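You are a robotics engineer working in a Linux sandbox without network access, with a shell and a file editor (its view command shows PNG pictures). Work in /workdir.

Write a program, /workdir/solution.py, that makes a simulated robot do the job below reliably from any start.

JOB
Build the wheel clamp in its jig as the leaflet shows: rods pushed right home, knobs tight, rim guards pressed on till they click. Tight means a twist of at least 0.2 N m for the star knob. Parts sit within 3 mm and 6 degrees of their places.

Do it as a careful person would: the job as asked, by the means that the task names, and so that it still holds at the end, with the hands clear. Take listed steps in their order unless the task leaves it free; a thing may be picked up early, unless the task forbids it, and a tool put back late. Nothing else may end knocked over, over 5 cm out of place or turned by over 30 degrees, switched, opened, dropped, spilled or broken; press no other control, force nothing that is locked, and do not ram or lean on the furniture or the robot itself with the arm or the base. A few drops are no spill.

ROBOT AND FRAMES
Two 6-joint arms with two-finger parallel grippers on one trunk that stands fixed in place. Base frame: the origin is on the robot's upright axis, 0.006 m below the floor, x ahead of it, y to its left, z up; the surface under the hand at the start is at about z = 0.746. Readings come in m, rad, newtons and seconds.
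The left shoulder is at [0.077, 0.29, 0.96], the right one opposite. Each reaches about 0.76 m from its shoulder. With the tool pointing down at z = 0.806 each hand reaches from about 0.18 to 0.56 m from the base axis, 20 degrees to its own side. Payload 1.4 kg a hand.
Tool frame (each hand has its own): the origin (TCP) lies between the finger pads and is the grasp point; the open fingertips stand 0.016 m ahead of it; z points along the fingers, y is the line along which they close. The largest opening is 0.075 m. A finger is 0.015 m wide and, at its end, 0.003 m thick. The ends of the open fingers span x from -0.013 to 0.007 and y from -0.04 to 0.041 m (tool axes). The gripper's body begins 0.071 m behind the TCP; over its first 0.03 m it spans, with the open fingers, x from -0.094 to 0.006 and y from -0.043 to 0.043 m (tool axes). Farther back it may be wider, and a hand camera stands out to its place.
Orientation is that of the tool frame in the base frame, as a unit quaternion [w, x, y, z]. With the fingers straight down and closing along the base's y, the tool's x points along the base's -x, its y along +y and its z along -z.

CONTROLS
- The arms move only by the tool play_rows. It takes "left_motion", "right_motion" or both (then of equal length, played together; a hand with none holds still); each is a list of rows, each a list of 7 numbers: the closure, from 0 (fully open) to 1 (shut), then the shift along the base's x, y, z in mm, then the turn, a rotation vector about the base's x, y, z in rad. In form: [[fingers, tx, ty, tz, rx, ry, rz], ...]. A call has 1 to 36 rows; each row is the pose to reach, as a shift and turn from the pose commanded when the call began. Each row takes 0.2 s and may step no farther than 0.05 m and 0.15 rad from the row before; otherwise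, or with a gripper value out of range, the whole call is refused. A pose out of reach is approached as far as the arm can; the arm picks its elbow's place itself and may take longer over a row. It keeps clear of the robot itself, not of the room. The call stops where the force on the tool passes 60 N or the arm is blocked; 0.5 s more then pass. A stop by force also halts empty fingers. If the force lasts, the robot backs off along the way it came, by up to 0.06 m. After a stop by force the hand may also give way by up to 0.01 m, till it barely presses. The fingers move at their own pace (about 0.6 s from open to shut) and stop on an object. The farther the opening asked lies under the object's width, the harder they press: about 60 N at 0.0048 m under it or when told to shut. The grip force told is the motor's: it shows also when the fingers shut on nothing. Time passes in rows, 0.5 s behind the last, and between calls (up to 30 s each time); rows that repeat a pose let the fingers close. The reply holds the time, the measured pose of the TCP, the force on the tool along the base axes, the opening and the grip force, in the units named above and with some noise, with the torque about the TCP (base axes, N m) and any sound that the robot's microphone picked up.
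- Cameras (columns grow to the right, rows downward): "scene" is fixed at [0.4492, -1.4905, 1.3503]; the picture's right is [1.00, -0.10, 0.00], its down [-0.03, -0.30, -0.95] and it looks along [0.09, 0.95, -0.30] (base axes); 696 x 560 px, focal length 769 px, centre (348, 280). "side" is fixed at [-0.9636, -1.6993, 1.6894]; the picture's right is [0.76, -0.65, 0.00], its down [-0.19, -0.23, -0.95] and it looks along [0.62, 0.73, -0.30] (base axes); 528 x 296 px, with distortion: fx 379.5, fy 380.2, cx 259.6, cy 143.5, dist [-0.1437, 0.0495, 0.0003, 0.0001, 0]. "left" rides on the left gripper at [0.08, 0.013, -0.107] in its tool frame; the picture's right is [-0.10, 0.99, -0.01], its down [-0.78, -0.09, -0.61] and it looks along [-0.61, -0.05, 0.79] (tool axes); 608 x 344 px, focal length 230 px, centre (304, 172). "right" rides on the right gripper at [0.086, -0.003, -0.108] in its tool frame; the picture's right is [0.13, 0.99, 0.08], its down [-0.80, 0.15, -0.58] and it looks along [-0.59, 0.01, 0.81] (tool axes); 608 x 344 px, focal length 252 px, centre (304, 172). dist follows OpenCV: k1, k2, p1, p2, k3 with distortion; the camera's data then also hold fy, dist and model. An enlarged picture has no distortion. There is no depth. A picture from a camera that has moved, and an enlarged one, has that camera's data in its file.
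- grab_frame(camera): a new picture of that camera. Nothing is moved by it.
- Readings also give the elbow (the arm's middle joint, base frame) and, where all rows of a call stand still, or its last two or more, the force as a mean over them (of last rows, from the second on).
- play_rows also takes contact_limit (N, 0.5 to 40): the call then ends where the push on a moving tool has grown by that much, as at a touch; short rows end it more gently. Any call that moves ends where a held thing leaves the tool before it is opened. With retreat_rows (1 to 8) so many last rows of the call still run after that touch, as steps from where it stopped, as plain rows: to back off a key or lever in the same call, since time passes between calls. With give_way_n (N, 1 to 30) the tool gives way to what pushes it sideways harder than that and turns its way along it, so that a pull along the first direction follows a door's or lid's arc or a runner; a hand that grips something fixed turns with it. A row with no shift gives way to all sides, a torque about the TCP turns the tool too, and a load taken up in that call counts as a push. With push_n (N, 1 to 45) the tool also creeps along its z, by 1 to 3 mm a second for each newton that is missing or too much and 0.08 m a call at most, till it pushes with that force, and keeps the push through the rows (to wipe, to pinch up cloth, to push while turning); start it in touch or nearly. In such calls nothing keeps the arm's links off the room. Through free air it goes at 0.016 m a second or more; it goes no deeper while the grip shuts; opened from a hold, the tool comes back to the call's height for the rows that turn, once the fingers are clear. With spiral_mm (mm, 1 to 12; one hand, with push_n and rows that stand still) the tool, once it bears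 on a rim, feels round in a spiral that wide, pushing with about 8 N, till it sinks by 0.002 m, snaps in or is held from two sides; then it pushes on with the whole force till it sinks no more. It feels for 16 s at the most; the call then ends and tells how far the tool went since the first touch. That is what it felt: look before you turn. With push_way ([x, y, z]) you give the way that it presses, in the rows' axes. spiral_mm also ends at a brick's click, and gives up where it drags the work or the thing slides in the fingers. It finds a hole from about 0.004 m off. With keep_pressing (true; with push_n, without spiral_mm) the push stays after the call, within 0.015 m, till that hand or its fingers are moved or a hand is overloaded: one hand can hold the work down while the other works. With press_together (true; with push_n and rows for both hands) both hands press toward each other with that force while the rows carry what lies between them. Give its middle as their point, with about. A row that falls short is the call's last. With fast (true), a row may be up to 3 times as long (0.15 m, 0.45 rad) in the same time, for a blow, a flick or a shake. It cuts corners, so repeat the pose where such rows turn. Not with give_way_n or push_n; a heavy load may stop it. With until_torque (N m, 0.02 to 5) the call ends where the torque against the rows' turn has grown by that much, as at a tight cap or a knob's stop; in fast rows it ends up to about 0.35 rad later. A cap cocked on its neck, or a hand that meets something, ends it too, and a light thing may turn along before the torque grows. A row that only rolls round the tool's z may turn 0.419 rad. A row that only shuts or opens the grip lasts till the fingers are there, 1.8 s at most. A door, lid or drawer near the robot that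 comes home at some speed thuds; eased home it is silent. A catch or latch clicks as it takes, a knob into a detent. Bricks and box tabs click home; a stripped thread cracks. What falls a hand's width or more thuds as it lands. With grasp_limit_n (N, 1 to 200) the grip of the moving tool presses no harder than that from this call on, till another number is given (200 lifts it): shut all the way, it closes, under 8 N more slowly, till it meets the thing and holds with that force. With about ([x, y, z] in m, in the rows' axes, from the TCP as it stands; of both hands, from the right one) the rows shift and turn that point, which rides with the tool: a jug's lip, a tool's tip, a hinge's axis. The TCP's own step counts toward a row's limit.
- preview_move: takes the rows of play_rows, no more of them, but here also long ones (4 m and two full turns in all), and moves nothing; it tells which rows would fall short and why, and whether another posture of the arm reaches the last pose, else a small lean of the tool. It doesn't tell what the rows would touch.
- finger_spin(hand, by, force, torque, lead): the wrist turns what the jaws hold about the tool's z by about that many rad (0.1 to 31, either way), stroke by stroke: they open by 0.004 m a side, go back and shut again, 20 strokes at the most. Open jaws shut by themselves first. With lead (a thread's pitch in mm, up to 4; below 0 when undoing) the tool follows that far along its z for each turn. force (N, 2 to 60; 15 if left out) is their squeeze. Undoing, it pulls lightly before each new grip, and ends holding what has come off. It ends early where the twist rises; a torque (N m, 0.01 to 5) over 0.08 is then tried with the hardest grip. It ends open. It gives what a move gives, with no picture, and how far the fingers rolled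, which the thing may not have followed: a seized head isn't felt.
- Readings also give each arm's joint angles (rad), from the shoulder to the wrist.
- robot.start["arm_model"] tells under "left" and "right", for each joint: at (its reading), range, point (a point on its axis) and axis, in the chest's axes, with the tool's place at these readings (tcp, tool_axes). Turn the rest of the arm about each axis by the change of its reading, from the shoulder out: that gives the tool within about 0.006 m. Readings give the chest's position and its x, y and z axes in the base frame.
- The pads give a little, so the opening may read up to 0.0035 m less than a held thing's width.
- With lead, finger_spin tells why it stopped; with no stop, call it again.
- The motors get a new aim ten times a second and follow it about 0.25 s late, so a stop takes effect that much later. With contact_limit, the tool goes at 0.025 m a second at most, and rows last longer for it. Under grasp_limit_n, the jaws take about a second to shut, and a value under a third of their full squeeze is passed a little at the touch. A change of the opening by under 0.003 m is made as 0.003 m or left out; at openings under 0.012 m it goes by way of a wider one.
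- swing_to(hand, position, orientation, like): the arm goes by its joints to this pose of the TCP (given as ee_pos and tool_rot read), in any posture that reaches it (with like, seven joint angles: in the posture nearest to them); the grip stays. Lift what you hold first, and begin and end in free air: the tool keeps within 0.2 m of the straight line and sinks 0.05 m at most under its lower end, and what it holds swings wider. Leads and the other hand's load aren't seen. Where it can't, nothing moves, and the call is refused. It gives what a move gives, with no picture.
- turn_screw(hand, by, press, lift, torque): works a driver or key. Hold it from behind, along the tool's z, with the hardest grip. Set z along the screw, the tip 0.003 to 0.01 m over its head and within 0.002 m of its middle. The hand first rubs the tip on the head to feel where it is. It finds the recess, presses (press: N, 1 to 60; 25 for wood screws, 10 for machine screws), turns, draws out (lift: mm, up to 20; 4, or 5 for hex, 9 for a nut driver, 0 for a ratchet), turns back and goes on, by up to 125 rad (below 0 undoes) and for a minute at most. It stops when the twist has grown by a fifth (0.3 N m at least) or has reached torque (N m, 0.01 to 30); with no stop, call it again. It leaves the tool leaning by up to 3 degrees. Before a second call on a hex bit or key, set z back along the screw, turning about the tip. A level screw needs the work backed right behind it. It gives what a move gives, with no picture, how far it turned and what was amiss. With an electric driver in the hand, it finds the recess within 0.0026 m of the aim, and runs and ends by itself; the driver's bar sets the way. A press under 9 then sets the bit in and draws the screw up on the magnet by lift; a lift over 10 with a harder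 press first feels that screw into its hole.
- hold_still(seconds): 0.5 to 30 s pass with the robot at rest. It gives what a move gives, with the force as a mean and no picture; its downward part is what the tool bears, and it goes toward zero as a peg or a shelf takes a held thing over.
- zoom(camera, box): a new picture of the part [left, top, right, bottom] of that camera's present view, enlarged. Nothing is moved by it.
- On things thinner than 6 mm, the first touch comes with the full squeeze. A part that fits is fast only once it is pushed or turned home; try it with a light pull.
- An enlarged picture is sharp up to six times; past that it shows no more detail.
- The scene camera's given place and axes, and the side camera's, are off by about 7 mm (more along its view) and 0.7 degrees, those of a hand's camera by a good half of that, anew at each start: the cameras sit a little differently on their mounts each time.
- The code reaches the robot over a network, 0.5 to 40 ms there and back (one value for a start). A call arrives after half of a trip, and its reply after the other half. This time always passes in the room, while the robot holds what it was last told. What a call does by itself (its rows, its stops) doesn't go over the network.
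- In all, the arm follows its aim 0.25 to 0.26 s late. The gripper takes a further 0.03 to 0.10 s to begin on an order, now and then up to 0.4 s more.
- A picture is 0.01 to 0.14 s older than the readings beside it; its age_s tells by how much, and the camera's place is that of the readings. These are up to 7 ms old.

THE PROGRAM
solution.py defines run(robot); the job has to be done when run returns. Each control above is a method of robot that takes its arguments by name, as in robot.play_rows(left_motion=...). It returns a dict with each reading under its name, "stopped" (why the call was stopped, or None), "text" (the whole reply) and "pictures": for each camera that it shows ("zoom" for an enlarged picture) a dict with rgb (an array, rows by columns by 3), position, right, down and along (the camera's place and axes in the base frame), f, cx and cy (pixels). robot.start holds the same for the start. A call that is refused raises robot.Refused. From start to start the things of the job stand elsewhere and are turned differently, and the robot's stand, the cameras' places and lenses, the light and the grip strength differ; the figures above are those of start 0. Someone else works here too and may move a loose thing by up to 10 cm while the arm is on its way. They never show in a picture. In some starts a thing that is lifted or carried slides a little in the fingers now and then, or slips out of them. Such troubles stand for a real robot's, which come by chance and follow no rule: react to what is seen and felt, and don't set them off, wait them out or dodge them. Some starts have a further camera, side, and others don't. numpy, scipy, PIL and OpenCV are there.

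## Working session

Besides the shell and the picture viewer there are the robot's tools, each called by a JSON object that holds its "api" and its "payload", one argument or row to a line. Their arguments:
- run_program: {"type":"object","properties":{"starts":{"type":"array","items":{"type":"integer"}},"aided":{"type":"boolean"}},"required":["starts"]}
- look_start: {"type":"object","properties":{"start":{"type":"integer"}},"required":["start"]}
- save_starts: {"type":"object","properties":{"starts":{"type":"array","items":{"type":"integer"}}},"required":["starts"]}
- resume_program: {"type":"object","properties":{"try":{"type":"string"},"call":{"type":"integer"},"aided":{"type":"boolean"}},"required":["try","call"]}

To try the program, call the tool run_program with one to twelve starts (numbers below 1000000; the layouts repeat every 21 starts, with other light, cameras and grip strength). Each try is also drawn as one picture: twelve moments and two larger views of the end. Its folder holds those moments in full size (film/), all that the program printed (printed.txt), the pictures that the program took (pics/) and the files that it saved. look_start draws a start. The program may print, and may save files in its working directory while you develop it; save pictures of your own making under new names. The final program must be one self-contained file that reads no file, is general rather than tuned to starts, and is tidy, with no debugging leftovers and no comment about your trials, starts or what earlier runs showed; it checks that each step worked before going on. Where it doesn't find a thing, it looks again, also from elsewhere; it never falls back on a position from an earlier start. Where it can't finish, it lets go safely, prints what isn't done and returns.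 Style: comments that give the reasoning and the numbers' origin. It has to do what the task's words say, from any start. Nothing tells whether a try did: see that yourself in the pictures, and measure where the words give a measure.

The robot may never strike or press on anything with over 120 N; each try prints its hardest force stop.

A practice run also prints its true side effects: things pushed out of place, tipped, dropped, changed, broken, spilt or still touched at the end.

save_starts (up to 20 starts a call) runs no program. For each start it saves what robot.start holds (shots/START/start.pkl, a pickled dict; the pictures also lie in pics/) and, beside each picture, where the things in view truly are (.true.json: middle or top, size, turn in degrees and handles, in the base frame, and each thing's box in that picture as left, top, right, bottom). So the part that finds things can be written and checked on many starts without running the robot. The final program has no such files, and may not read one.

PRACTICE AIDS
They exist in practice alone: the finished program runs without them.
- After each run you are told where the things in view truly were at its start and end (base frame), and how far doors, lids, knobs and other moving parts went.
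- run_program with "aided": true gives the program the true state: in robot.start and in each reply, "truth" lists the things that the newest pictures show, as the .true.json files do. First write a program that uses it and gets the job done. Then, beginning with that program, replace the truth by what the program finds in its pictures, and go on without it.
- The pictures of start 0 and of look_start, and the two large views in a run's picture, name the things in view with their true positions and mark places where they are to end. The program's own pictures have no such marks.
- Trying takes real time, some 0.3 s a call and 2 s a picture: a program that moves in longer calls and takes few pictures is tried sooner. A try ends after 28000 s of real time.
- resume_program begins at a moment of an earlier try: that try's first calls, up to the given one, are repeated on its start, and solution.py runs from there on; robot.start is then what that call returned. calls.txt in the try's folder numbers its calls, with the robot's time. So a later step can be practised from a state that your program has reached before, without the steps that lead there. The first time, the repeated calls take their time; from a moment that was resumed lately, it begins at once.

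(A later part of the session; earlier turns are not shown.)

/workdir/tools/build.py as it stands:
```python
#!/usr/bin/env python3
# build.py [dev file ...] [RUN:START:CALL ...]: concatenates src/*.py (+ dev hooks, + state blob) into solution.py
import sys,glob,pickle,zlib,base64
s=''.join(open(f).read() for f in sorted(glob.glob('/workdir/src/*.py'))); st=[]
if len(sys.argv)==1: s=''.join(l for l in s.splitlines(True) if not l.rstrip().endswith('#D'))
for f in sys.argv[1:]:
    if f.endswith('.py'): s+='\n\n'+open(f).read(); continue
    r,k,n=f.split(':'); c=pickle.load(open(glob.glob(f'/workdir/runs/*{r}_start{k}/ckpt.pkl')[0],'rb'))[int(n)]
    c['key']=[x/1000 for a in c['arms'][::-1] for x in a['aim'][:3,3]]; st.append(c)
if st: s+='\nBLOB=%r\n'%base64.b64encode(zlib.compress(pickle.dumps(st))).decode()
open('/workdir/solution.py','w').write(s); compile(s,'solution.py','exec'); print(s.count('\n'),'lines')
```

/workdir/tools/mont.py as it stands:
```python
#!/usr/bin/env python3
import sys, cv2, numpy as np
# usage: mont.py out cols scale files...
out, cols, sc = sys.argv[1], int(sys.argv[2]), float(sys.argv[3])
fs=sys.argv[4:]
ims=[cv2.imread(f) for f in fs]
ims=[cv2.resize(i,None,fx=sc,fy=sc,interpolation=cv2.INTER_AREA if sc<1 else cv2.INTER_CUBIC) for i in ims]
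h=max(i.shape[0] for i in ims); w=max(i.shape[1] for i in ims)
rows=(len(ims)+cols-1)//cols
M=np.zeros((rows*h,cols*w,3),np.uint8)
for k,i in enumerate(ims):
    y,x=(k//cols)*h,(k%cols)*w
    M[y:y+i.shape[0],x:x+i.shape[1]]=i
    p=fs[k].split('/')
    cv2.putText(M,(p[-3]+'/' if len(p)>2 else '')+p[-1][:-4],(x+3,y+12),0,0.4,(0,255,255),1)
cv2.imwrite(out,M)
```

{"api": "resume_program", "payload": {
  "try": "058_start9",
  "call": 523
}}

```text
start 9: the program ran to its end; ended at 1078 s after 129 calls; force stops 0; side effects: none; picture: runs/059_start9/film.png
truly, at the start (base frame, m): end bracket middle [0.624, 0.384, 0.757], turned 62.0 degrees; head carriage middle [0.375, 0.269, 0.764], turned -45.0 degrees; sliding bracket middle [0.658, 0.209, 0.764], turned -167.0 degrees; guide rod middle [0.315, -0.003, 0.748], turned 180.0 degrees; guide rod middle [0.394, 0.004, 0.762], turned -180.0 degrees; clamp claw middle [0.629, -0.297, 0.773], turned -30.0 degrees; clamp claw middle [0.468, -0.34, 0.773], turned 4.0 degrees; clamp claw middle [0.478, -0.209, 0.773], turned 84.0 degrees; clamp claw middle [0.462, -0.395, 0.773], turned 66.0 degrees; star knob middle [0.679, -0.206, 0.757], turned -110.0 degrees; star knob middle [0.532, -0.257, 0.757], turned -139.0 degrees; rim guard middle [0.426, -0.212, 0.751], turned -86.0 degrees; rim guard middle [0.352, -0.373, 0.758], turned 72.0 degrees; rim guard middle [0.317, -0.46, 0.751], turned -79.0 degrees; rim guard middle [0.46, -0.544, 0.751], turned -19.0 degrees
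truly, at the end (base frame, m): end bracket middle [0.536, 0.136, 0.79], turned -90.0 degrees; head carriage middle [0.538, 0.009, 0.797], turned -90.0 degrees; sliding bracket middle [0.658, 0.209, 0.764], turned -167.0 degrees; guide rod middle [0.315, -0.003, 0.748], turned 180.0 degrees; guide rod middle [0.394, 0.004, 0.762], turned -180.0 degrees; clamp claw middle [0.629, -0.297, 0.773], turned -30.0 degrees; clamp claw middle [0.468, -0.34, 0.773], turned 4.0 degrees; clamp claw middle [0.478, -0.209, 0.773], turned 84.0 degrees; clamp claw middle [0.462, -0.395, 0.773], turned 66.0 degrees; star knob middle [0.679, -0.206, 0.757], turned -110.0 degrees; star knob middle [0.532, -0.257, 0.757], turned -139.0 degrees; rim guard middle [0.426, -0.212, 0.751], turned -86.0 degrees; rim guard middle [0.352, -0.373, 0.758], turned 72.0 degrees; rim guard middle [0.317, -0.46, 0.751], turned -79.0 degrees; rim guard middle [0.46, -0.544, 0.751], turned -19.0 degrees; leaflet middle [0.836, -0.177, 0.874], turned -90.0 degrees
```

```bash
cd /workdir && grep "move\|TROUBLE\|seated" runs/059_start9/printed.txt | cut -c1-120; timeout 540 python3 tools/sim.py 0 1 2 3 5 8 10 11 13 16 17 19 | cut -c1-200; python3 tools/build.py; python3 -m pyflakes solution.py 2>/dev/null | head; grep -nE "P\(|ckpt|traceback|pickle|open\(|#D|truth" solution.py | head
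```

```text
[71 998s] move head carriage [449. 251. 761.] left 17.7 59 60 to [460. 360. 740.]
[101 1048s] move head carriage [458. 356. 762.] left 4.7 25 25 to head carriage
[129 1078s] seated 0.49 [ 0.02 -0.24  0.92  0.02 -0.16 -0.03] None
0 ok 70s/741s 
1 ok 31s/880s 
2 ok 24s/759s 
3 ok 31s/857s !hidden guide rod 0.43@make_room>grasp>locate !hidden guide rod 0.43@make_room>grasp>inspect_rod
5 ok 27s/755s !hit sliding bracket -1@put_down>lower>shift !host hidden 0.2@set_upright>insert>offer
8 ok 137s/793s 
3068 lines
```

```bash
cd /workdir && timeout 500 python3 -m cProfile -s cumtime tools/sim.py 10 2>&1 | head -32 | cut -c1-150; uptime
```

```text
10 ok 280s/782s !host hidden 0.2@set_bracket>offer !host hidden 0.2@set_upright>insert>offer !hidden rim guard 0.44@grasp>locate
         109044283 function calls (109027002 primitive calls) in 280.967 seconds

   Ordered by: cumulative time

   ncalls  tottime  percall  cumtime  percall filename:lineno(function)
    525/1    0.007    0.000  280.968  280.968 {built-in method builtins.exec}
        1    0.001    0.001  280.968  280.968 sim.py:1(<module>)
       16    0.000    0.000  279.745   17.484 95_run.py:67(persist)
       15    0.001    0.000  275.282   18.352 95_run.py:47(build_in)
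       15    0.000    0.000  269.111   17.941 85_handle.py:224(bring)
     2544    4.479    0.002  267.616    0.105 80_plan.py:119(best_tools)
     1251    0.026    0.000  267.334    0.214 80_plan.py:161(__init__)
     3753    0.022    0.000  267.308    0.071 80_plan.py:163(<genexpr>)
       22    0.003    0.000  263.704   11.987 80_plan.py:323(plan)
       22    0.012    0.001  263.655   11.984 80_plan.py:236(square_moves)
    22929    1.735    0.000  153.499    0.007 80_plan.py:99(room_costs)
   147400   28.438    0.000  145.277    0.001 50_bench.py:37(clearance)
     2544    1.146    0.000   67.240    0.026 80_plan.py:88(reach_costs)
     5802    1.000    0.000   66.541    0.011 40_arm.py:165(joints)
   717465    9.495    0.000   60.212    0.000 25_kinds.py:205(distance)
  1434930   32.426    0.000   46.455    0.000 25_kinds.py:207(outside)
 13031689   39.495    0.000   39.495    0.000 {method 'reduce' of 'numpy.ufunc' objects}
  2115853   14.015    0.000   38.379    0.000 25_kinds.py:195(box)
    23366    0.295    0.000   34.479    0.001 50_bench.py:54(motor_clearance)
     6762    7.093    0.001   33.285    0.005 40_arm.py:175(own_room)
     8942    5.256    0.001   29.136    0.003 40_arm.py:82(joint_errors)
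    42757   13.332    0.000   25.720    0.001 40_arm.py:43(links)
    22893    0.626    0.000   25.339    0.001 80_plan.py:113(sight_costs)
     2544    8.818    0.003   15.159    0.006 80_plan.py:139(poses_at)
  4231933    1.645    0.000   14.151    0.000 25_kinds.py:187(middle)
    13524    6.324    0.000   13.378    0.001 40_arm.py:178(from_link)
 08:56:02 up 23:42,  0 users,  load average: 1.11, 1.06, 0.75
```

{"api": "run_program", "payload": {
  "starts": [63,68,69,71,72,73]
}}

```text
start 63: the program ran to its end; ended at 1976 s after 1233 calls; force stops 0; side effects: none; picture: runs/060_start63/film.png
truly, at the start (base frame, m): end bracket middle [0.624, 0.329, 0.761], turned 100.0 degrees; head carriage middle [0.361, 0.375, 0.767], turned -129.0 degrees; sliding bracket middle [0.468, 0.47, 0.767], turned 1.0 degrees; guide rod middle [0.321, 0.015, 0.752], turned -178.0 degrees; guide rod middle [0.424, 0.062, 0.752], turned -175.0 degrees; clamp claw middle [0.492, -0.306, 0.776], turned -147.0 degrees; clamp claw middle [0.569, -0.329, 0.776], turned 156.0 degrees; clamp claw middle [0.707, -0.271, 0.776], turned 81.0 degrees; clamp claw middle [0.638, -0.112, 0.776], turned 62.0 degrees; star knob middle [0.568, -0.154, 0.76], turned -154.0 degrees; star knob middle [0.721, -0.175, 0.76], turned -150.0 degrees; rim guard middle [0.479, -0.156, 0.755], turned 150.0 degrees; rim guard middle [0.325, -0.253, 0.755], turned -50.0 degrees; rim guard middle [0.422, -0.455, 0.755], turned 158.0 degrees; rim guard middle [0.407, -0.4, 0.762], turned 31.0 degrees
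truly, at the end (base frame, m): end bracket middle [0.534, 0.201, 0.792], turned -86.0 degrees; head carriage middle [0.542, 0.079, 0.799], turned -86.0 degrees; sliding bracket middle [0.55, -0.042, 0.799], turned -87.0 degrees; guide rod middle [0.58, 0.061, 0.791], turned 4.0 degrees; guide rod middle [0.506, 0.055, 0.791], turned -176.0 degrees; clamp claw middle [0.462, 0.194, 0.819], turned -106.0 degrees; clamp claw middle [0.606, 0.204, 0.819], turned -162.0 degrees; clamp claw middle [0.478, -0.046, 0.819], turned 88.0 degrees; clamp claw middle [0.622, -0.037, 0.819], turned 59.0 degrees; star knob middle [0.542, 0.079, 0.821], turned -163.0 degrees; star knob middle [0.55, -0.042, 0.821], turned 154.0 degrees; rim guard middle [0.606, 0.204, 0.849], turned 111.0 degrees; rim guard middle [0.462, 0.194, 0.849], turned 163.0 degrees; rim guard middle [0.622, -0.037, 0.849], turned -84.0 degrees; rim guard middle [0.478, -0.046, 0.849], turned 136.0 degrees
Trying again: the rod in the hand could not be seen
The clamp is built.

start 68: the program ran to its end; ended at 1806 s after 1178 calls; force stops 0; side effects: none; picture: runs/060_start68/film.png
truly, at the start (base frame, m): end bracket middle [0.659, 0.376, 0.76], turned 57.0 degrees; head carriage middle [0.408, 0.387, 0.767], turned -74.0 degrees; sliding bracket middle [0.556, 0.562, 0.767], turned -85.0 degrees; guide rod middle [0.318, 0.176, 0.751], turned 176.0 degrees; guide rod middle [0.431, 0.132, 0.751], turned -178.0 degrees; clamp claw middle [0.536, -0.213, 0.776], turned -132.0 degrees; clamp claw middle [0.516, -0.386, 0.776], turned 48.0 degrees; clamp claw middle [0.666, -0.199, 0.776], turned 79.0 degrees; clamp claw middle [0.574, -0.06, 0.776], turned 80.0 degrees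; star knob middle [0.632, -0.118, 0.76], turned -147.0 degrees; star knob middle [0.504, -0.115, 0.76], turned 111.0 degrees; rim guard middle [0.355, -0.185, 0.762], turned 11.0 degrees; rim guard middle [0.297, -0.166, 0.754], turned -158.0 degrees; rim guard middle [0.354, -0.271, 0.762], turned 87.0 degrees; rim guard middle [0.311, -0.35, 0.754], turned 58.0 degrees
truly, at the end (base frame, m): end bracket middle [0.545, 0.299, 0.792], turned -91.0 degrees; head carriage middle [0.543, 0.173, 0.799], turned -91.0 degrees; sliding bracket middle [0.54, 0.05, 0.799], turned -91.0 degrees; guide rod middle [0.58, 0.15, 0.792], turned -1.0 degrees; guide rod middle [0.504, 0.152, 0.792], turned -1.0 degrees; clamp claw middle [0.471, 0.299, 0.82], turned -129.0 degrees; clamp claw middle [0.466, 0.051, 0.82], turned -91.0 degrees; clamp claw middle [0.615, 0.048, 0.82], turned 73.0 degrees; clamp claw middle [0.618, 0.296, 0.82], turned 85.0 degrees; star knob middle [0.54, 0.05, 0.822], turned -55.0 degrees; star knob middle [0.543, 0.173, 0.822], turned 164.0 degrees; rim guard middle [0.471, 0.299, 0.851], turned 91.0 degrees; rim guard middle [0.466, 0.051, 0.851], turned -106.0 degrees; rim guard middle [0.615, 0.048, 0.851], turned -171.0 degrees; rim guard middle [0.618, 0.296, 0.851], turned -83.0 degrees
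Trying again: the head carriage is gone from its place
The clamp is built.

start 69: the program ran to its end; ended at 3548 s after 2264 calls; force stops 0; side effects: none; picture: runs/060_start69/film.png
truly, at the start (base frame, m): end bracket middle [0.54, 0.393, 0.756], turned -16.0 degrees; head carriage middle [0.416, 0.374, 0.762], turned -170.0 degrees; sliding bracket middle [0.73, 0.433, 0.762], turned -16.0 degrees; guide rod middle [0.387, 0.071, 0.747], turned -179.0 degrees; guide rod middle [0.514, 0.073, 0.747], turned 180.0 degrees; clamp claw middle [0.713, -0.314, 0.772], turned -150.0 degrees; clamp claw middle [0.441, -0.183, 0.779], turned 71.0 degrees; clamp claw middle [0.772, -0.239, 0.772], turned 0.0 degrees; clamp claw middle [0.55, -0.311, 0.772], turned -13.0 degrees; star knob middle [0.755, -0.068, 0.755], turned 93.0 degrees; star knob middle [0.637, -0.154, 0.755], turned -152.0 degrees; rim guard middle [0.382, -0.226, 0.749], turned -109.0 degrees; rim guard middle [0.428, -0.308, 0.757], turned -65.0 degrees; rim guard middle [0.394, -0.28, 0.749], turned -104.0 degrees; rim guard middle [0.43, -0.474, 0.749], turned 134.0 degrees
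truly, at the end (base frame, m): end bracket middle [0.611, 0.234, 0.788], turned -89.0 degrees; head carriage middle [0.613, 0.109, 0.794], turned 91.0 degrees; sliding bracket middle [0.614, -0.015, 0.794], turned -89.0 degrees; guide rod middle [0.651, 0.088, 0.787], turned 1.0 degrees; guide rod middle [0.575, 0.087, 0.787], turned -179.0 degrees; clamp claw middle [0.689, -0.014, 0.815], turned -147.0 degrees; clamp claw middle [0.685, 0.233, 0.815], turned 136.0 degrees; clamp claw middle [0.541, -0.016, 0.815], turned 66.0 degrees; clamp claw middle [0.537, 0.232, 0.815], turned 19.0 degrees; star knob middle [0.614, -0.015, 0.818], turned 177.0 degrees; star knob middle [0.613, 0.109, 0.818], turned -84.0 degrees; rim guard middle [0.537, 0.232, 0.846], turned 132.0 degrees; rim guard middle [0.685, 0.233, 0.846], turned -86.0 degrees; rim guard middle [0.541, -0.015, 0.847], turned -34.0 degrees; rim guard middle [0.689, -0.014, 0.846], turned -167.0 degrees
Trying again: the right arm did not get there (stopped in row 2 (right hand): the held thing left the tool; the commanded pose is now the measured one)
Trying again: the rim guard is not in its seat
Trying again: a rim guard was not found
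Trying again: a rim guard was not found
Trying again: a rim guard was not found
Trying again: a rim guard was not found
Trying again: a rim guard was not found
Stopped: a rim guard was not found. Not done: rim guard on the near claw of the sliding bracket.

start 71: the program ran to its end; ended at 1958 s after 1193 calls; force stops 0; side effects: none; picture: runs/060_start71/film.png
truly, at the start (base frame, m): end bracket middle [0.666, 0.368, 0.754], turned 148.0 degrees; head carriage middle [0.426, 0.538, 0.761], turned 79.0 degrees; sliding bracket middle [0.458, 0.359, 0.761], turned -74.0 degrees; guide rod middle [0.3, 0.12, 0.759], turned -2.0 degrees; guide rod middle [0.36, 0.113, 0.754], turned -93.0 degrees; clamp claw middle [0.245, -0.399, 0.771], turned 123.0 degrees; clamp claw middle [0.259, 0.124, 0.771], turned -54.0 degrees; clamp claw middle [0.561, -0.174, 0.771], turned -171.0 degrees; clamp claw middle [0.431, -0.338, 0.771], turned 68.0 degrees; star knob middle [0.609, 0.01, 0.754], turned 95.0 degrees; star knob middle [0.576, -0.123, 0.754], turned -168.0 degrees; rim guard middle [0.271, -0.081, 0.748], turned 161.0 degrees; rim guard middle [0.257, -0.213, 0.748], turned -22.0 degrees; rim guard middle [0.241, -0.257, 0.748], turned 35.0 degrees; rim guard middle [0.256, -0.344, 0.748], turned -17.0 degrees
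truly, at the end (base frame, m): end bracket middle [0.495, 0.245, 0.787], turned -92.0 degrees; head carriage middle [0.492, 0.119, 0.794], turned 88.0 degrees; sliding bracket middle [0.488, -0.006, 0.794], turned -92.0 degrees; guide rod middle [0.452, 0.098, 0.786], turned -2.0 degrees; guide rod middle [0.529, 0.096, 0.786], turned 178.0 degrees; clamp claw middle [0.413, -0.003, 0.815], turned -169.0 degrees; clamp claw middle [0.57, 0.242, 0.815], turned 43.0 degrees; clamp claw middle [0.563, -0.008, 0.815], turned -178.0 degrees; clamp claw middle [0.421, 0.246, 0.815], turned 71.0 degrees; star knob middle [0.492, 0.119, 0.817], turned -93.0 degrees; star knob middle [0.488, -0.006, 0.817], turned -128.0 degrees; rim guard middle [0.57, 0.242, 0.846], turned 118.0 degrees; rim guard middle [0.413, -0.003, 0.846], turned 136.0 degrees; rim guard middle [0.421, 0.246, 0.846], turned 89.0 degrees; rim guard middle [0.563, -0.008, 0.846], turned -151.0 degrees
Trying again: the end bracket cannot be put down as it is held
The clamp is built.

start 72: the program ran to its end; ended at 1955 s after 1240 calls; force stops 0; side effects: none; picture: runs/060_start72/film.png
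truly, at the start (base frame, m): end bracket middle [0.624, 0.384, 0.757], turned 62.0 degrees; head carriage middle [0.375, 0.269, 0.764], turned -45.0 degrees; sliding bracket middle [0.658, 0.209, 0.764], turned -167.0 degrees; guide rod middle [0.315, -0.003, 0.748], turned 180.0 degrees; guide rod middle [0.394, 0.004, 0.762], turned -180.0 degrees; clamp claw middle [0.629, -0.297, 0.773], turned -30.0 degrees; clamp claw middle [0.468, -0.34, 0.773], turned 4.0 degrees; clamp claw middle [0.478, -0.209, 0.773], turned 84.0 degrees; clamp claw middle [0.462, -0.395, 0.773], turned 66.0 degrees; star knob middle [0.679, -0.206, 0.757], turned -110.0 degrees; star knob middle [0.532, -0.257, 0.757], turned -139.0 degrees; rim guard middle [0.426, -0.212, 0.751], turned -86.0 degrees; rim guard middle [0.352, -0.373, 0.758], turned 72.0 degrees; rim guard middle [0.317, -0.46, 0.751], turned -79.0 degrees; rim guard middle [0.46, -0.544, 0.751], turned -19.0 degrees
truly, at the end (base frame, m): end bracket middle [0.536, 0.136, 0.79], turned -89.0 degrees; head carriage middle [0.537, 0.009, 0.797], turned -90.0 degrees; sliding bracket middle [0.538, -0.116, 0.797], turned -90.0 degrees; guide rod middle [0.498, -0.013, 0.789], turned 0.0 degrees; guide rod middle [0.576, -0.012, 0.789], turned 0.0 degrees; clamp claw middle [0.613, -0.117, 0.818], turned -28.0 degrees; clamp claw middle [0.461, 0.134, 0.818], turned 30.0 degrees; clamp claw middle [0.611, 0.136, 0.818], turned -165.0 degrees; clamp claw middle [0.462, -0.116, 0.818], turned 61.0 degrees; star knob middle [0.538, -0.116, 0.82], turned 18.0 degrees; star knob middle [0.537, 0.009, 0.82], turned -43.0 degrees; rim guard middle [0.613, -0.117, 0.849], turned -98.0 degrees; rim guard middle [0.611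, 0.136, 0.849], turned 154.0 degrees; rim guard middle [0.462, -0.116, 0.849], turned 131.0 degrees; rim guard middle [0.461, 0.134, 0.849], turned 78.0 degrees
Trying again: the clamp claw cannot be put down as it is held
The clamp is built.

start 73: the program ran to its end; ended at 1905 s after 1191 calls; force stops 0; side effects: none; picture: runs/060_start73/film.png
truly, at the start (base frame, m): end bracket middle [0.38, 0.405, 0.755], turned -12.0 degrees; head carriage middle [0.293, 0.28, 0.761], turned -172.0 degrees; sliding bracket middle [0.592, 0.355, 0.761], turned 106.0 degrees; guide rod middle [0.259, 0.016, 0.759], turned 175.0 degrees; guide rod middle [0.347, -0.029, 0.746], turned 175.0 degrees; clamp claw middle [0.486, -0.345, 0.771], turned -160.0 degrees; clamp claw middle [0.589, -0.344, 0.771], turned 135.0 degrees; clamp claw middle [0.389, -0.475, 0.771], turned -144.0 degrees; clamp claw middle [0.423, -0.242, 0.771], turned 27.0 degrees; star knob middle [0.495, -0.278, 0.754], turned -57.0 degrees; star knob middle [0.423, -0.37, 0.754], turned 22.0 degrees; rim guard middle [0.239, -0.175, 0.748], turned -142.0 degrees; rim guard middle [0.251, -0.239, 0.758], turned -108.0 degrees; rim guard middle [0.188, -0.281, 0.748], turned -109.0 degrees; rim guard middle [0.222, -0.454, 0.75], turned -78.0 degrees; leaflet middle [0.685, 0.032, 0.872], turned -82.0 degrees
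truly, at the end (base frame, m): end bracket middle [0.46, 0.149, 0.787], turned -94.0 degrees; head carriage middle [0.451, 0.024, 0.794], turned 86.0 degrees; sliding bracket middle [0.441, -0.1, 0.794], turned 86.0 degrees; guide rod middle [0.487, 0.0, 0.786], turned -4.0 degrees; guide rod middle [0.411, 0.006, 0.786], turned 176.0 degrees; clamp claw middle [0.515, -0.106, 0.815], turned 80.0 degrees; clamp claw middle [0.386, 0.153, 0.815], turned -159.0 degrees; clamp claw middle [0.367, -0.094, 0.815], turned -147.0 degrees; clamp claw middle [0.535, 0.142, 0.815], turned -64.0 degrees; star knob middle [0.451, 0.024, 0.817], turned -79.0 degrees; star knob middle [0.441, -0.1, 0.817], turned -109.0 degrees; rim guard middle [0.367, -0.094, 0.846], turned -155.0 degrees; rim guard middle [0.535, 0.142, 0.846], turned 70.0 degrees; rim guard middle [0.515, -0.106, 0.846], turned -96.0 degrees; rim guard middle [0.386, 0.153, 0.846], turned 93.0 degrees
The clamp is built.
```

```bash
cd /workdir; grep -h "^Trying again" runs/0{45,49,51,52}_*/printed.txt | cut -c1-70 | sort | uniq -c | sort -rn | head -30; ls runs/060_start69/pics/*.png | xargs -n1 basename | sort -n | awk -F_ '$1>1290 && $1<1560' | sed 's/_zoom.png//' | tr '\n' ' '
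```

```text
     10 Trying again: a rim guard was not found
      9 Trying again: a star knob was not found
      5 Trying again: a star knob lies where no grip serves
      4 Trying again: the star knob is gone from its place
      4 Trying again: the right arm did not get there (stopped in row 6 (right
      4 Trying again: a guide rod was not found
      3 Trying again: the star knob lies where no grip serves
      2 Trying again: the guide rod is gone from its place
      2 Trying again: out of the right arm's reach
      2 Trying again: out of the left arm's reach
      2 Trying again: a end bracket lies where no grip serves
      2 Trying again: a end bracket did not stay where it was put
      1 Trying again: the rim guard is gone from its place
      1 Trying again: the rim guard did not stay where it was put
      1 Trying again: the rim guard cannot be put down as it is held
      1 Trying again: the right arm did not get there (stopped in row 4 (right
      1 Trying again: the right arm did not get there (stopped in row 1 (right
      1 Trying again: the right arm did not get there (it fell short)
      1 Trying again: the near claw of the sliding bracket does not go on
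      1 Trying again: the left hand has met something
      1 Trying again: the left arm did not get there (stopped in row 6 (left h
      1 Trying again: the left arm did not get there (stopped in row 1 (left h
      1 Trying again: the end bracket cannot be put down as it is held
      1 Trying again: the clamp claw is not between the fingers
      1 Trying again: the clamp claw did not stay where it was put
      1 Trying again: a sliding bracket is not in its seat
      1 Trying again: a rim guard is not between the fingers
      1 Trying again: a rim guard is gone from its place
      1 Trying again: a guide rod did not follow the fingers
      1 Trying again: a end bracket is gone from its place
1293 1296 1298 1302 1305 1306 1308 1310 1312 1314 1316 1318 1337 1340 1344 1347 1350 1356 1358 1366 1369 1372 1374 1381 1383 1384 1386 1388 1390 1392 1394 1410 1414 1416 1420 1427 1429 1437 1439 1442 1444 1448 1451 1453 1455 1457 1459 1461 1463 1489 1491 1493 1497 1500 1502 1505 1507 1509 1511 1514_right.png 1516_right.png 1518_right.png 1520_right.png 1522_right.png 1524_right.png 1526_right.png 1528_right.png 1530_right.png 1532_right.png 1534_right.png 1536_right.png 1538_right.png 1541_left.png 1543_left.png 1545_left.png 1547_left.png 1549_left.png 1551_left.png 1553_left.png 1555_left.png 1557_left.png 1559_left.png 
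```

View /workdir/runs/060_start69/film.png

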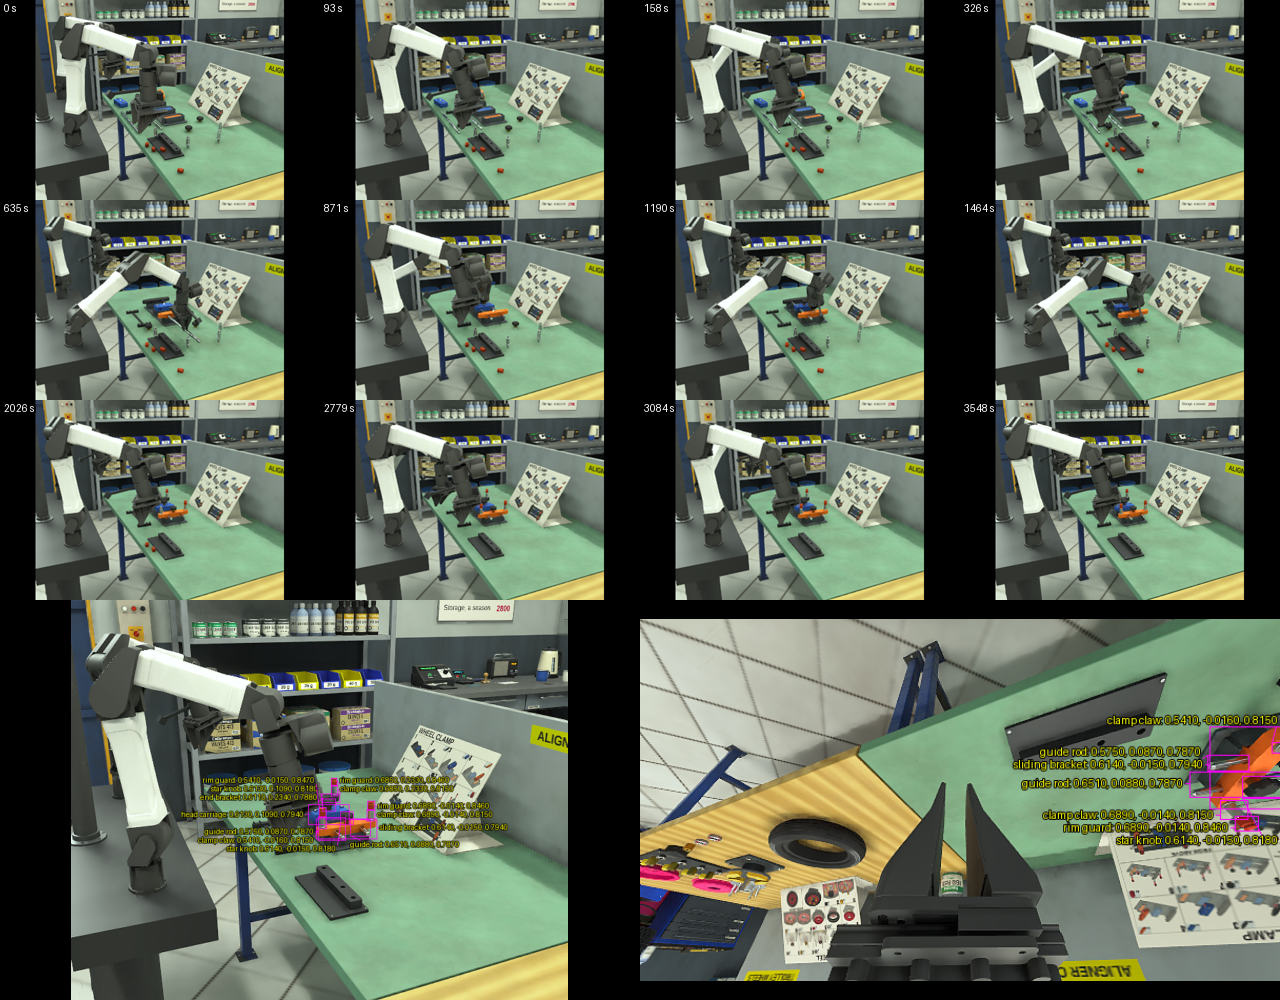

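```bash
cd /workdir && ls runs/060_start69/pics | sed -n '1,400p' | awk -F_ '$1>=1400 && $1<=1560' | grep png | tr '\n' ' '; echo; cat runs/060_start69/printed.txt | tail -20; python3 tools/mont.py v/a.png 3 0.6 runs/060_start69/pics/{1455,1461,1463,1489,1491,1493,1497,1500,1502}_zoom.png
```

```text
1410_zoom.png 1414_zoom.png 1416_zoom.png 1420_zoom.png 1427_zoom.png 1429_zoom.png 1437_zoom.png 1439_zoom.png 1442_zoom.png 1444_zoom.png 1448_zoom.png 1451_zoom.png 1453_zoom.png 1455_zoom.png 1457_zoom.png 1459_zoom.png 1461_zoom.png 1463_zoom.png 1489_zoom.png 1491_zoom.png 1493_zoom.png 1497_zoom.png 1500_zoom.png 1502_zoom.png 1505_zoom.png 1507_zoom.png 1509_zoom.png 
Trying again: the right arm did not get there (stopped in row 2 (right hand): the held thing left the tool; the commanded pose is now the measured one)
Trying again: the rim guard is not in its seat
Trying again: a rim guard was not found
Trying again: a rim guard was not found
Trying again: a rim guard was not found
Trying again: a rim guard was not found
Trying again: a rim guard was not found
Stopped: a rim guard was not found. Not done: rim guard on the near claw of the sliding bracket.
```

View /workdir/v/a.png

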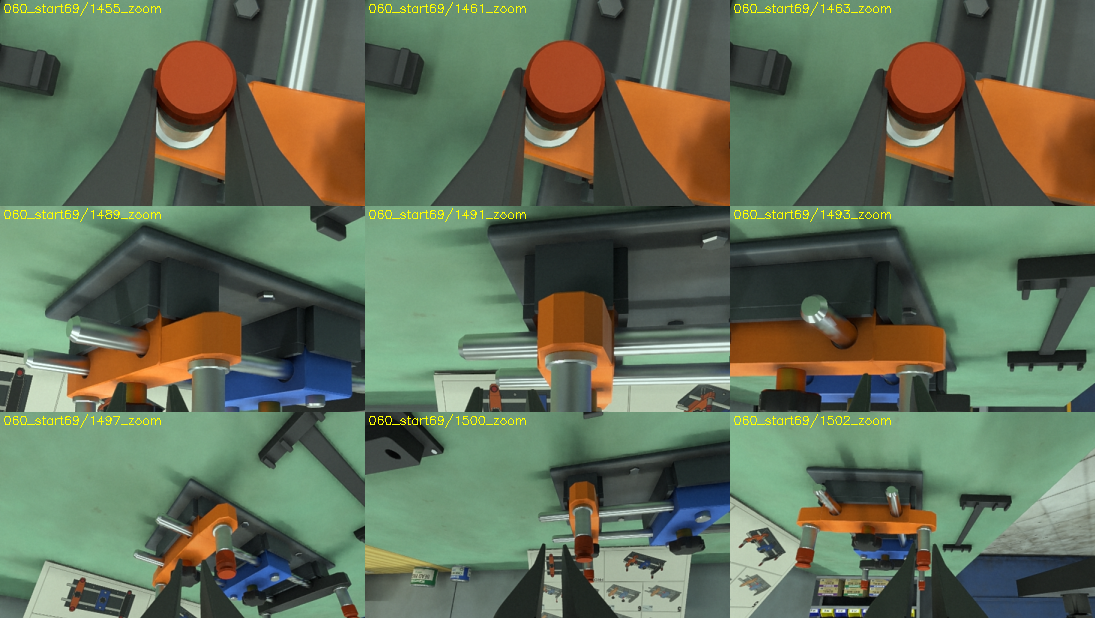

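```bash
cd /workdir && wc -l src/*.py && cat src/90_*.py
```

```text
   233 src/10_geom.py
   168 src/20_shapes.py
   216 src/25_kinds.py
   307 src/30_fit.py
   304 src/40_arm.py
   161 src/50_bench.py
   182 src/60_calibrate.py
   241 src/65_search.py
    96 src/68_locate.py
   148 src/70_survey.py
   340 src/80_plan.py
   297 src/85_handle.py
   310 src/90_build.py
   103 src/95_run.py
  3106 total


# ---------------------------------------------------------------------------------------------
# The steps. Each has two halves: one takes the part from the hand to its seat, and the other
# looks whether it is home and works on it till it is.
# ---------------------------------------------------------------------------------------------

HOME = 2.2  # mm that a part may seem off: the 3 allowed, less the error of a picture


def release(arm, seat, gap):
    seat.take(arm.load)
    arm.push(arm.tool, 0 * EZ, rows=2)
    let_go(arm, gap)
    seat.thing.T = seat.T


def press_home(bench, arm, seat, height):
    """Press the load down to where the tool has this height, and a guard on till it clicks. A push
    fit may take 42 N. The claws stand 20 mm outside the pockets and 70 mm over them, so the clamp's
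    weight bears only 10 N there; what goes beyond that has to lean inwards by 20 in 70."""
    # Whatever happens now, it is not lifted again: a guard would take its claw along.
    seat.take(arm.load)
    arm.push(shifted(arm.tool, (height - arm.tool[2, 3]) * EZ), -6 * EZ, rows=6)
    upright, inward = arm.tool, -np.sign(apply(inv(bench.jig.T), seat.T[:3, 3])[0]) * bench.jig.T[:3, 0]
    for force in range(10, 53, 6):
        if seat.name == 'rim guard' and not arm.clicked:
            arm.push(arm.tool, (force - 8) * 20 / 70 * inward - force * EZ, rows=2)
            P('   press', force, arm.force, arm.clicked)  #D
    seat.firm = arm.clicked
    arm.push(upright, -3 * EZ)


def set_bracket(bench, arm, seat):
    tool, gap = carry(bench, arm, seat, seat.way[0])
    home = tool @ arm.hold
    for _ in range(4):
        if lower(arm, offer(bench, arm, seat, home)[2, 3] - 1) < 3.5:
            return release(arm, seat, gap)
        P('MISSED')  #D
        arm.shift(20 * EZ)
    raise Trouble(f'the {seat.label} does not go into its pocket')


def set_upright(bench, arm, seat):
    height, gap = insert(bench, arm, seat, 6)
    press_home(bench, arm, seat, height)
    release(arm, seat, gap)


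def seen_rise(bench, seat, arm, enough=HOME):
    """How many mm a part stands over its seat. The arm that has just left it looks first, if there
    is one; unless that shows less than `enough`, it is looked at from other sides too."""
    thing, sights, fits = seat.thing, [], []
    headings = range(0, 60, 12) if thing.name == 'star knob' else [0]
    prior = spread((1, 1, 5), np.array([2, 2, 2 * len(headings)]) * DEG)
    for _ in range(3):
        arm = arm or bench.face(thing, thing.marks, lambda some: 4 * some[:, 2] + likeness(some, sights))
        view, arm = arm.look(np.vstack([thing.corners, circle(24) + seat.T[:3, 3] - 25 * EZ]), 12), None
        sights.append(unit(view.eye - thing.middle))
        seen = see_host(bench, seat, view)
        fit = max((refine(thing.shape, seen @ seat.T @ at(z=rise) @ spin(2, turn * DEG), [view], prior,
                          bench.hulls(thing, thing.middle), 2)
                   for rise in np.arange(0, seat.depth, 4) for turn in headings), key=lambda fit: fit.score)
        view.log['fits'].append((thing.name, fit.T))  #D
        P('seated %.2f' % fit.score, tw(twist_to(seen @ seat.T, fit.T)), terr(thing))  #D
        if fit.score > FOUND:
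            # A lean of 4 degrees counts like standing just too high.
            rise = max((fit.T - seen @ seat.T)[2, 3], HOME - 4 + angle(fit.T[:3, 2], EZ) / DEG)
            if rise < enough:
                return rise
            fits.append((fit.score, rise, inv(seen) @ fit.T))
    if not fits:
        raise Lost(thing, 'is not in its seat')
    _, rise, thing.T = max(fits, key=rating)
    return rise


def finish_upright(bench, seat, arm):
    thing = seat.thing
    for again in (True, True, True, False):
        # Short of its click a guard stands only 2 mm high. One that is seen right down after
        # several full pushes is on, even if nothing was heard.
        enough = HOME if seat.firm or thing.name != 'rim guard' else -math.inf if again else 1
        if seen_rise(bench, seat, arm, enough) < enough:
            return
        move = Move(bench, thing, Grasps(bench, thing, Place(thing.T)))
        P('AGAIN', move.cost)  #D
        if again and move.cost < np.inf and grasp(bench, move):
            arm = move.arm
            press_home(bench, arm, seat, arm.tool[2, 3] + (seat.T - thing.T)[2, 3])
            release(arm, seat, move.gap)
    raise Lost(thing, 'sits wrongly')


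def sight_rod(bench, arm, seat, order):
    """Measure the held rod against the sliding bracket. The hand's own fingers hide the rod's tip,
    so the other hand looks, from above and from the side."""
    rod, tool = arm.load, arm.tool
    mouth = seat.depth - rod.shape.bounds[1, 2]
    marks = apply(seat.T, np.arange(mouth + 10, mouth + 130, 15)[:, None] * EZ)
    views = []
    for liked in (EZ + bench.jig.T[:3, 0], -bench.jig.T[:3, 0] - EZ / 2)[::order]:
        other = bench.face(rod, marks[:5], lambda sights: -5 * sights @ liked, [bench.other(arm)])
        views.append(other.look(np.vstack([marks, seat.host.thing.corners]), 5))
        views[-1].T = inv(see_host(bench, seat, views[-1])) @ views[-1].T
        views[-1].log['T'] = views[-1].T; views[-1].log['fits'] = [(seat.host.name, seat.host.T)]  #D
    prior = spread(4, np.array([1, 4, 1]) * DEG, tool[:3, :3], apply(tool, PAD) - rod.middle)
    fit = fit_rod(rod.shape, rod.T, views, prior, 16, bench.hulls(rod) + arm.hulls())
    for view in views: view.log['fits'].append((rod.name, fit.T))  #D
    P('  rod %.2f' % fit.score, fit.count, tw(twist_to(rod.T, fit.T)), [unit(v.eye - marks[0]) for v in views])  #D
    if fit.score < FOUND:
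        raise Trouble('the rod in the hand could not be seen')
    rod.T, arm.hold = fit.T, inv(tool) @ fit.T


def glide(arm, T, way, stride=20.0):
    """Move along `way` so as to end at T, and take out the drift across it after every stride.
    Gives up where the tool trails by 12 mm or is stopped. Returns how far it is left short."""
    ahead, count = unit(way), math.ceil(norm(way) / stride)
    goals = [arm.reading_for(shifted(T, share * way)) for share in np.linspace(-1, 0, count + 1)]
    with contextlib.suppress(Trouble):
        for last, goal in zip(goals, goals[1:]):
            miss = twist_to(arm.reading, last)
            trailing = miss[:3] @ ahead
            P('    glide', tw(miss), arm.force)  #D
            if trailing > 12:
                break
            miss[:3] -= trailing * ahead
            arm.shift(twist_to(last, goal) + 0.6 * miss, 6)
    return (T[:3, 3] - arm.tool[:3, 3]) @ ahead


def line_up_rod(bench, arm, seat, home):
    """Hold the rod in line with its bores. Returns the tool's pose for the rod being home."""
    for attempt in range(3):
        sight_rod(bench, arm, seat, (-1) ** attempt)
        rod, tool = arm.load, home @ inv(arm.hold)
        miss = np.cross(apply(rod.T, rod.shape.bounds * EZ) - home[:3, 3], home[:3, 2])
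        P('  miss', miss.ravel(), terr(rod))  #D
        tip = apply(inv(tool) @ seat.T, rod.shape.bounds[0] * EZ)
        arm.settle(shifted(tool, seat.way[0]), 1.0, 0.8, 8, tip, 0.6 * DEG)
        if np.abs(miss).max() < 4:
            break
    bench.park(bench.other(arm))
    return tool


def set_rod(bench, arm, seat):
    rod, ahead, (outside, inside) = arm.load, -seat.T[:3, 2], seat.way
    tool, gap = carry(bench, arm, seat, outside - 20 * ahead)
    home = tool @ arm.hold
    arm.settle(shifted(tool, outside), 2, 2, square=0.6 * DEG)
    for _ in range(4):
        tool = line_up_rod(bench, arm, seat, home)
        short = glide(arm, shifted(tool, inside), inside - outside, 10)
        P('short %.1f' % short)  #D
        # A rod that butts against the carriage stays 22 mm short.
        if short < 12:
            release(arm, seat, gap)
            rod.T = shifted(seat.T, inside - short * ahead)
            return
        glide(arm, shifted(tool, outside), outside - inside + short * ahead)
    raise Trouble(f'the {seat.label} does not go into its bores')


def shove_rod(bench, seat):
    """Push a rod home by its tail, with the fingers leaning the way that it goes."""
    rod, ahead = seat.thing, -seat.T[:3, 2]
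    way = (seat.T[:3, 3] - rod.middle) @ ahead * ahead
    tail = Grips([(8 + 8 * G[2, 2], 2 * ROD_RADIUS, [G])
                  for G in round_grips(LYING, ROD_HALF - 16, 6, range(-60, 61, 10)) if G[2, 2] < 0.01], bench.scale)
    place = Place(seat.T, (-way, 0 * EZ))
    move = Move(bench, rod, Grasps(bench, rod, place, tail))
    if move.cost == np.inf:
        raise Trouble(f'the {seat.label} cannot be taken by its tail')
    arm, move.place, move.pick, move.put = move.arm, place, shifted(move.pick, -way), move.pick
    P('shove', arm.side, '%.1f' % move.cost, move.put[:3, 2], move.put[:3, 0], move.blocker(bench))  #D
    if make_room(bench, move):
        return
    bench.park(bench.other(arm))
    arm.opening = move.gap
    bench.travel(arm, shifted(move.pick, 25 * EZ))
    arm.settle(move.pick, 0.8, 0.8, 4)
    arm.set_gap(0)
    short = glide(arm, move.put, way)
    if short > 15:
        # Its tip has met a bore's edge; stirring the tail helps it in.
        P('STIR %.1f' % short)  #D
        for stir in circle(3, 0, 4) @ seat.T[:3, :3].T:
            arm.push(shifted(move.put, -short * ahead), 8 * ahead + stir)
        arm.push(arm.tool, 3 * ahead)
    else:
        arm.push(move.put, 18 * ahead, rows=8)
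        P('push', tw(twist_to(arm.tool, move.put)), arm.force)  #D
        arm.push(move.put, 3 * ahead)
        seat.firm = True
    rod.T = shifted(seat.T, min((arm.tool - move.put)[:3, 3] @ ahead, 0) * ahead)
    let_go(arm, move.gap)


def rod_short(bench, seat):
    """By how many mm a rod's tail, seen from above, is short of home."""
    rod, ahead = seat.thing, -seat.T[:3, 2]
    marks = apply(rod.T, (rod.shape.bounds[1, 2] - np.arange(-10, 35, 10))[:, None] * EZ)
    arm = bench.face(rod, marks, lambda sights: 5 * np.abs(sights @ ahead) - 2 * sights[:, 2])
    view = arm.look(np.vstack([marks, seat.host.thing.corners]), 15)
    view.T = inv(see_host(bench, seat, view)) @ view.T
    fit = fit_rod(rod.shape, rod.T, [view], spread((0.5, 0.5, 10), 0.2 * DEG, rod.T[:3, :3]), 10, bench.hulls(rod))
    view.log['T'] = view.T; view.log['fits'] = [(seat.host.name, seat.host.T), (rod.name, fit.T)]  #D
    P('rod short %.1f seen %.1f score %.2f' % ((seat.T - rod.T)[:3, 3] @ ahead, (seat.T - fit.T)[:3, 3] @ ahead, fit.score), fit.count)  #D
    return (seat.T - fit.T)[:3, 3] @ ahead


def finish_rod(bench, seat, _):
    last = math.inf
    for _ in range(6):
        if seat.firm:
            short = rod_short(bench, seat)
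            seat.thing.T = seat.T @ at(z=short)
            # The brackets' play in their pockets makes a rod that is home seem up to 2 mm short.
            # Deep in the last bore nothing but its cap can stop it twice at the same spot.
            if short < HOME + 2 or last - 1 < short < 8:
                return
            last = short
        shove_rod(bench, seat)
    raise Trouble(f'the {seat.label} does not go home')


KNOB_GAP = 48  # the star is 37 to 40 mm across
THREAD, PITCH = 7.2, 1.2  # mm that a knob runs down once it rests on the stud, and mm a turn
TIGHT = 0.5  # N m as read: the 0.2 asked for, with room for the joints' friction


def best_stroke(bench, seat):
    """The longest clockwise stroke that a hand can make on a knob: the arm and its tool poses.
    An upright hand seldom reaches that far, so a leaning one swings round the stud. Close to its
    joints' limits an arm is less exact, so a stroke there counts for a third."""
    knob, strokes = seat.thing, []
    grips = [G for G in knob.kind.grips.poses if G[1, 1] > 0.999 and G[0, 2] > -0.01 and G[2, 2] < 0]
    for arm, grip in itertools.product(bench.arms, grips):
        tools = seat.T @ spin(2, -np.arange(72) * 5 * DEG) @ grip
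        slack = np.minimum(arm.joints(tools)[1], arm.joints(shifted(tools, 8 * EZ))[1])
        roomy = room_costs(bench, arm, knob, tools, KNOB_GAP) < 2.5
        for good, worth in ((roomy & (slack > 0.35), 3), (roomy & (slack > 0.1), 1)):
            for first in np.flatnonzero(good & ~np.roll(good, 1)):
                count = np.roll(good, -first).argmin()
                spare = max(count - 37, 0) // 2
                strokes.append((worth * min(count, 37) - grip[0, 2], arm, np.roll(tools, -first, 0)[spare:count - spare]))
    return max(strokes, key=rating)[1:]


def knob_torque(arm, seat):
    """How hard (N m) a knob resists being turned clockwise. Friction alone shows as 0.1."""
    return (arm.torque + np.cross(arm.tool[:3, 3] - seat.T[:3, 3], arm.force) / 1000)[2]


def tighten(bench, seat):
    """Run a knob down stroke by stroke. A grip of 15 N slips at 0.3 to 0.9 N m, so the end of the
    thread is met softly. What twist is still missing there is given with the full grip."""
    knob, (arm, tools) = seat.thing, best_stroke(bench, seat)
    bench.park(bench.other(arm))
    arm.opening, left = KNOB_GAP, (knob.T - seat.T)[2, 3]
    bench.travel(arm, shifted(tools[0], 25 * EZ))
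    while left > -THREAD / 2:
        knob.T = shifted(seat.T, max(left, 0) * EZ)
        stroke = shifted(see_host(bench, seat, arm.look(knob.corners, 25)) @ tools, max(left, 0) * EZ)
        stroke = stroke[arm.joints(stroke)[1] > 0]
        arm.settle(stroke[0], 2, 2, square=2 * DEG)
        arm.set_gap(0, 15)
        if arm.gap < 25:
            raise Lost(knob, 'is not on its stud')
        # Aiming 3 mm low keeps some newtons on the thread, so that it takes.
        path = arm.joints(shifted(stroke, -3 * EZ))[0]
        for k in range(0, len(path) - 1, 6):
            arm.follow(path[k:k + 7], 1.4)
            if knob_torque(arm, seat) > TIGHT / 2:
                if knob_torque(arm, seat) < TIGHT:
                    arm.set_gap(0)
                    arm.push(arm.tool, 0 * EZ, -1.1 * EZ)
                P('tight?', knob_torque(arm, seat), left, terr(seat.thing))  #D
                tight = knob_torque(arm, seat) >= TIGHT
                arm.push(arm.tool, 0 * EZ, -0.2 * EZ, rows=2)
                if tight:
                    let_go(arm, KNOB_GAP)
                    knob.T = seat.T
                    return arm
                arm.set_gap(0, 15)
        left -= PITCH * (len(path) - 1) / 72
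        arm.set_gap(KNOB_GAP)
        arm.follow(arm.joints(stroke)[0][::-1], 1.4)
    raise Trouble(f'the {seat.label} does not get tight')


def set_knob(bench, arm, seat):
    release(arm, seat, insert(bench, arm, seat, 4.5)[1])
    seat.thing.T = shifted(seat.T, THREAD * bench.scale * EZ)


def finish_knob(bench, seat, arm):
    if not seat.firm:
        arm = tighten(bench, seat)
    seat.firm = seen_rise(bench, seat, arm) < HOME
    if not seat.firm:
        raise Trouble(f'the {seat.label} binds short of its seat')


STEPS = {'guide rod': (set_rod, finish_rod), 'star knob': (set_knob, finish_knob),
         **dict.fromkeys(('clamp claw', 'rim guard'), (set_upright, finish_upright)),
         **dict.fromkeys(POCKET_Y, (set_bracket, finish_upright))}
```

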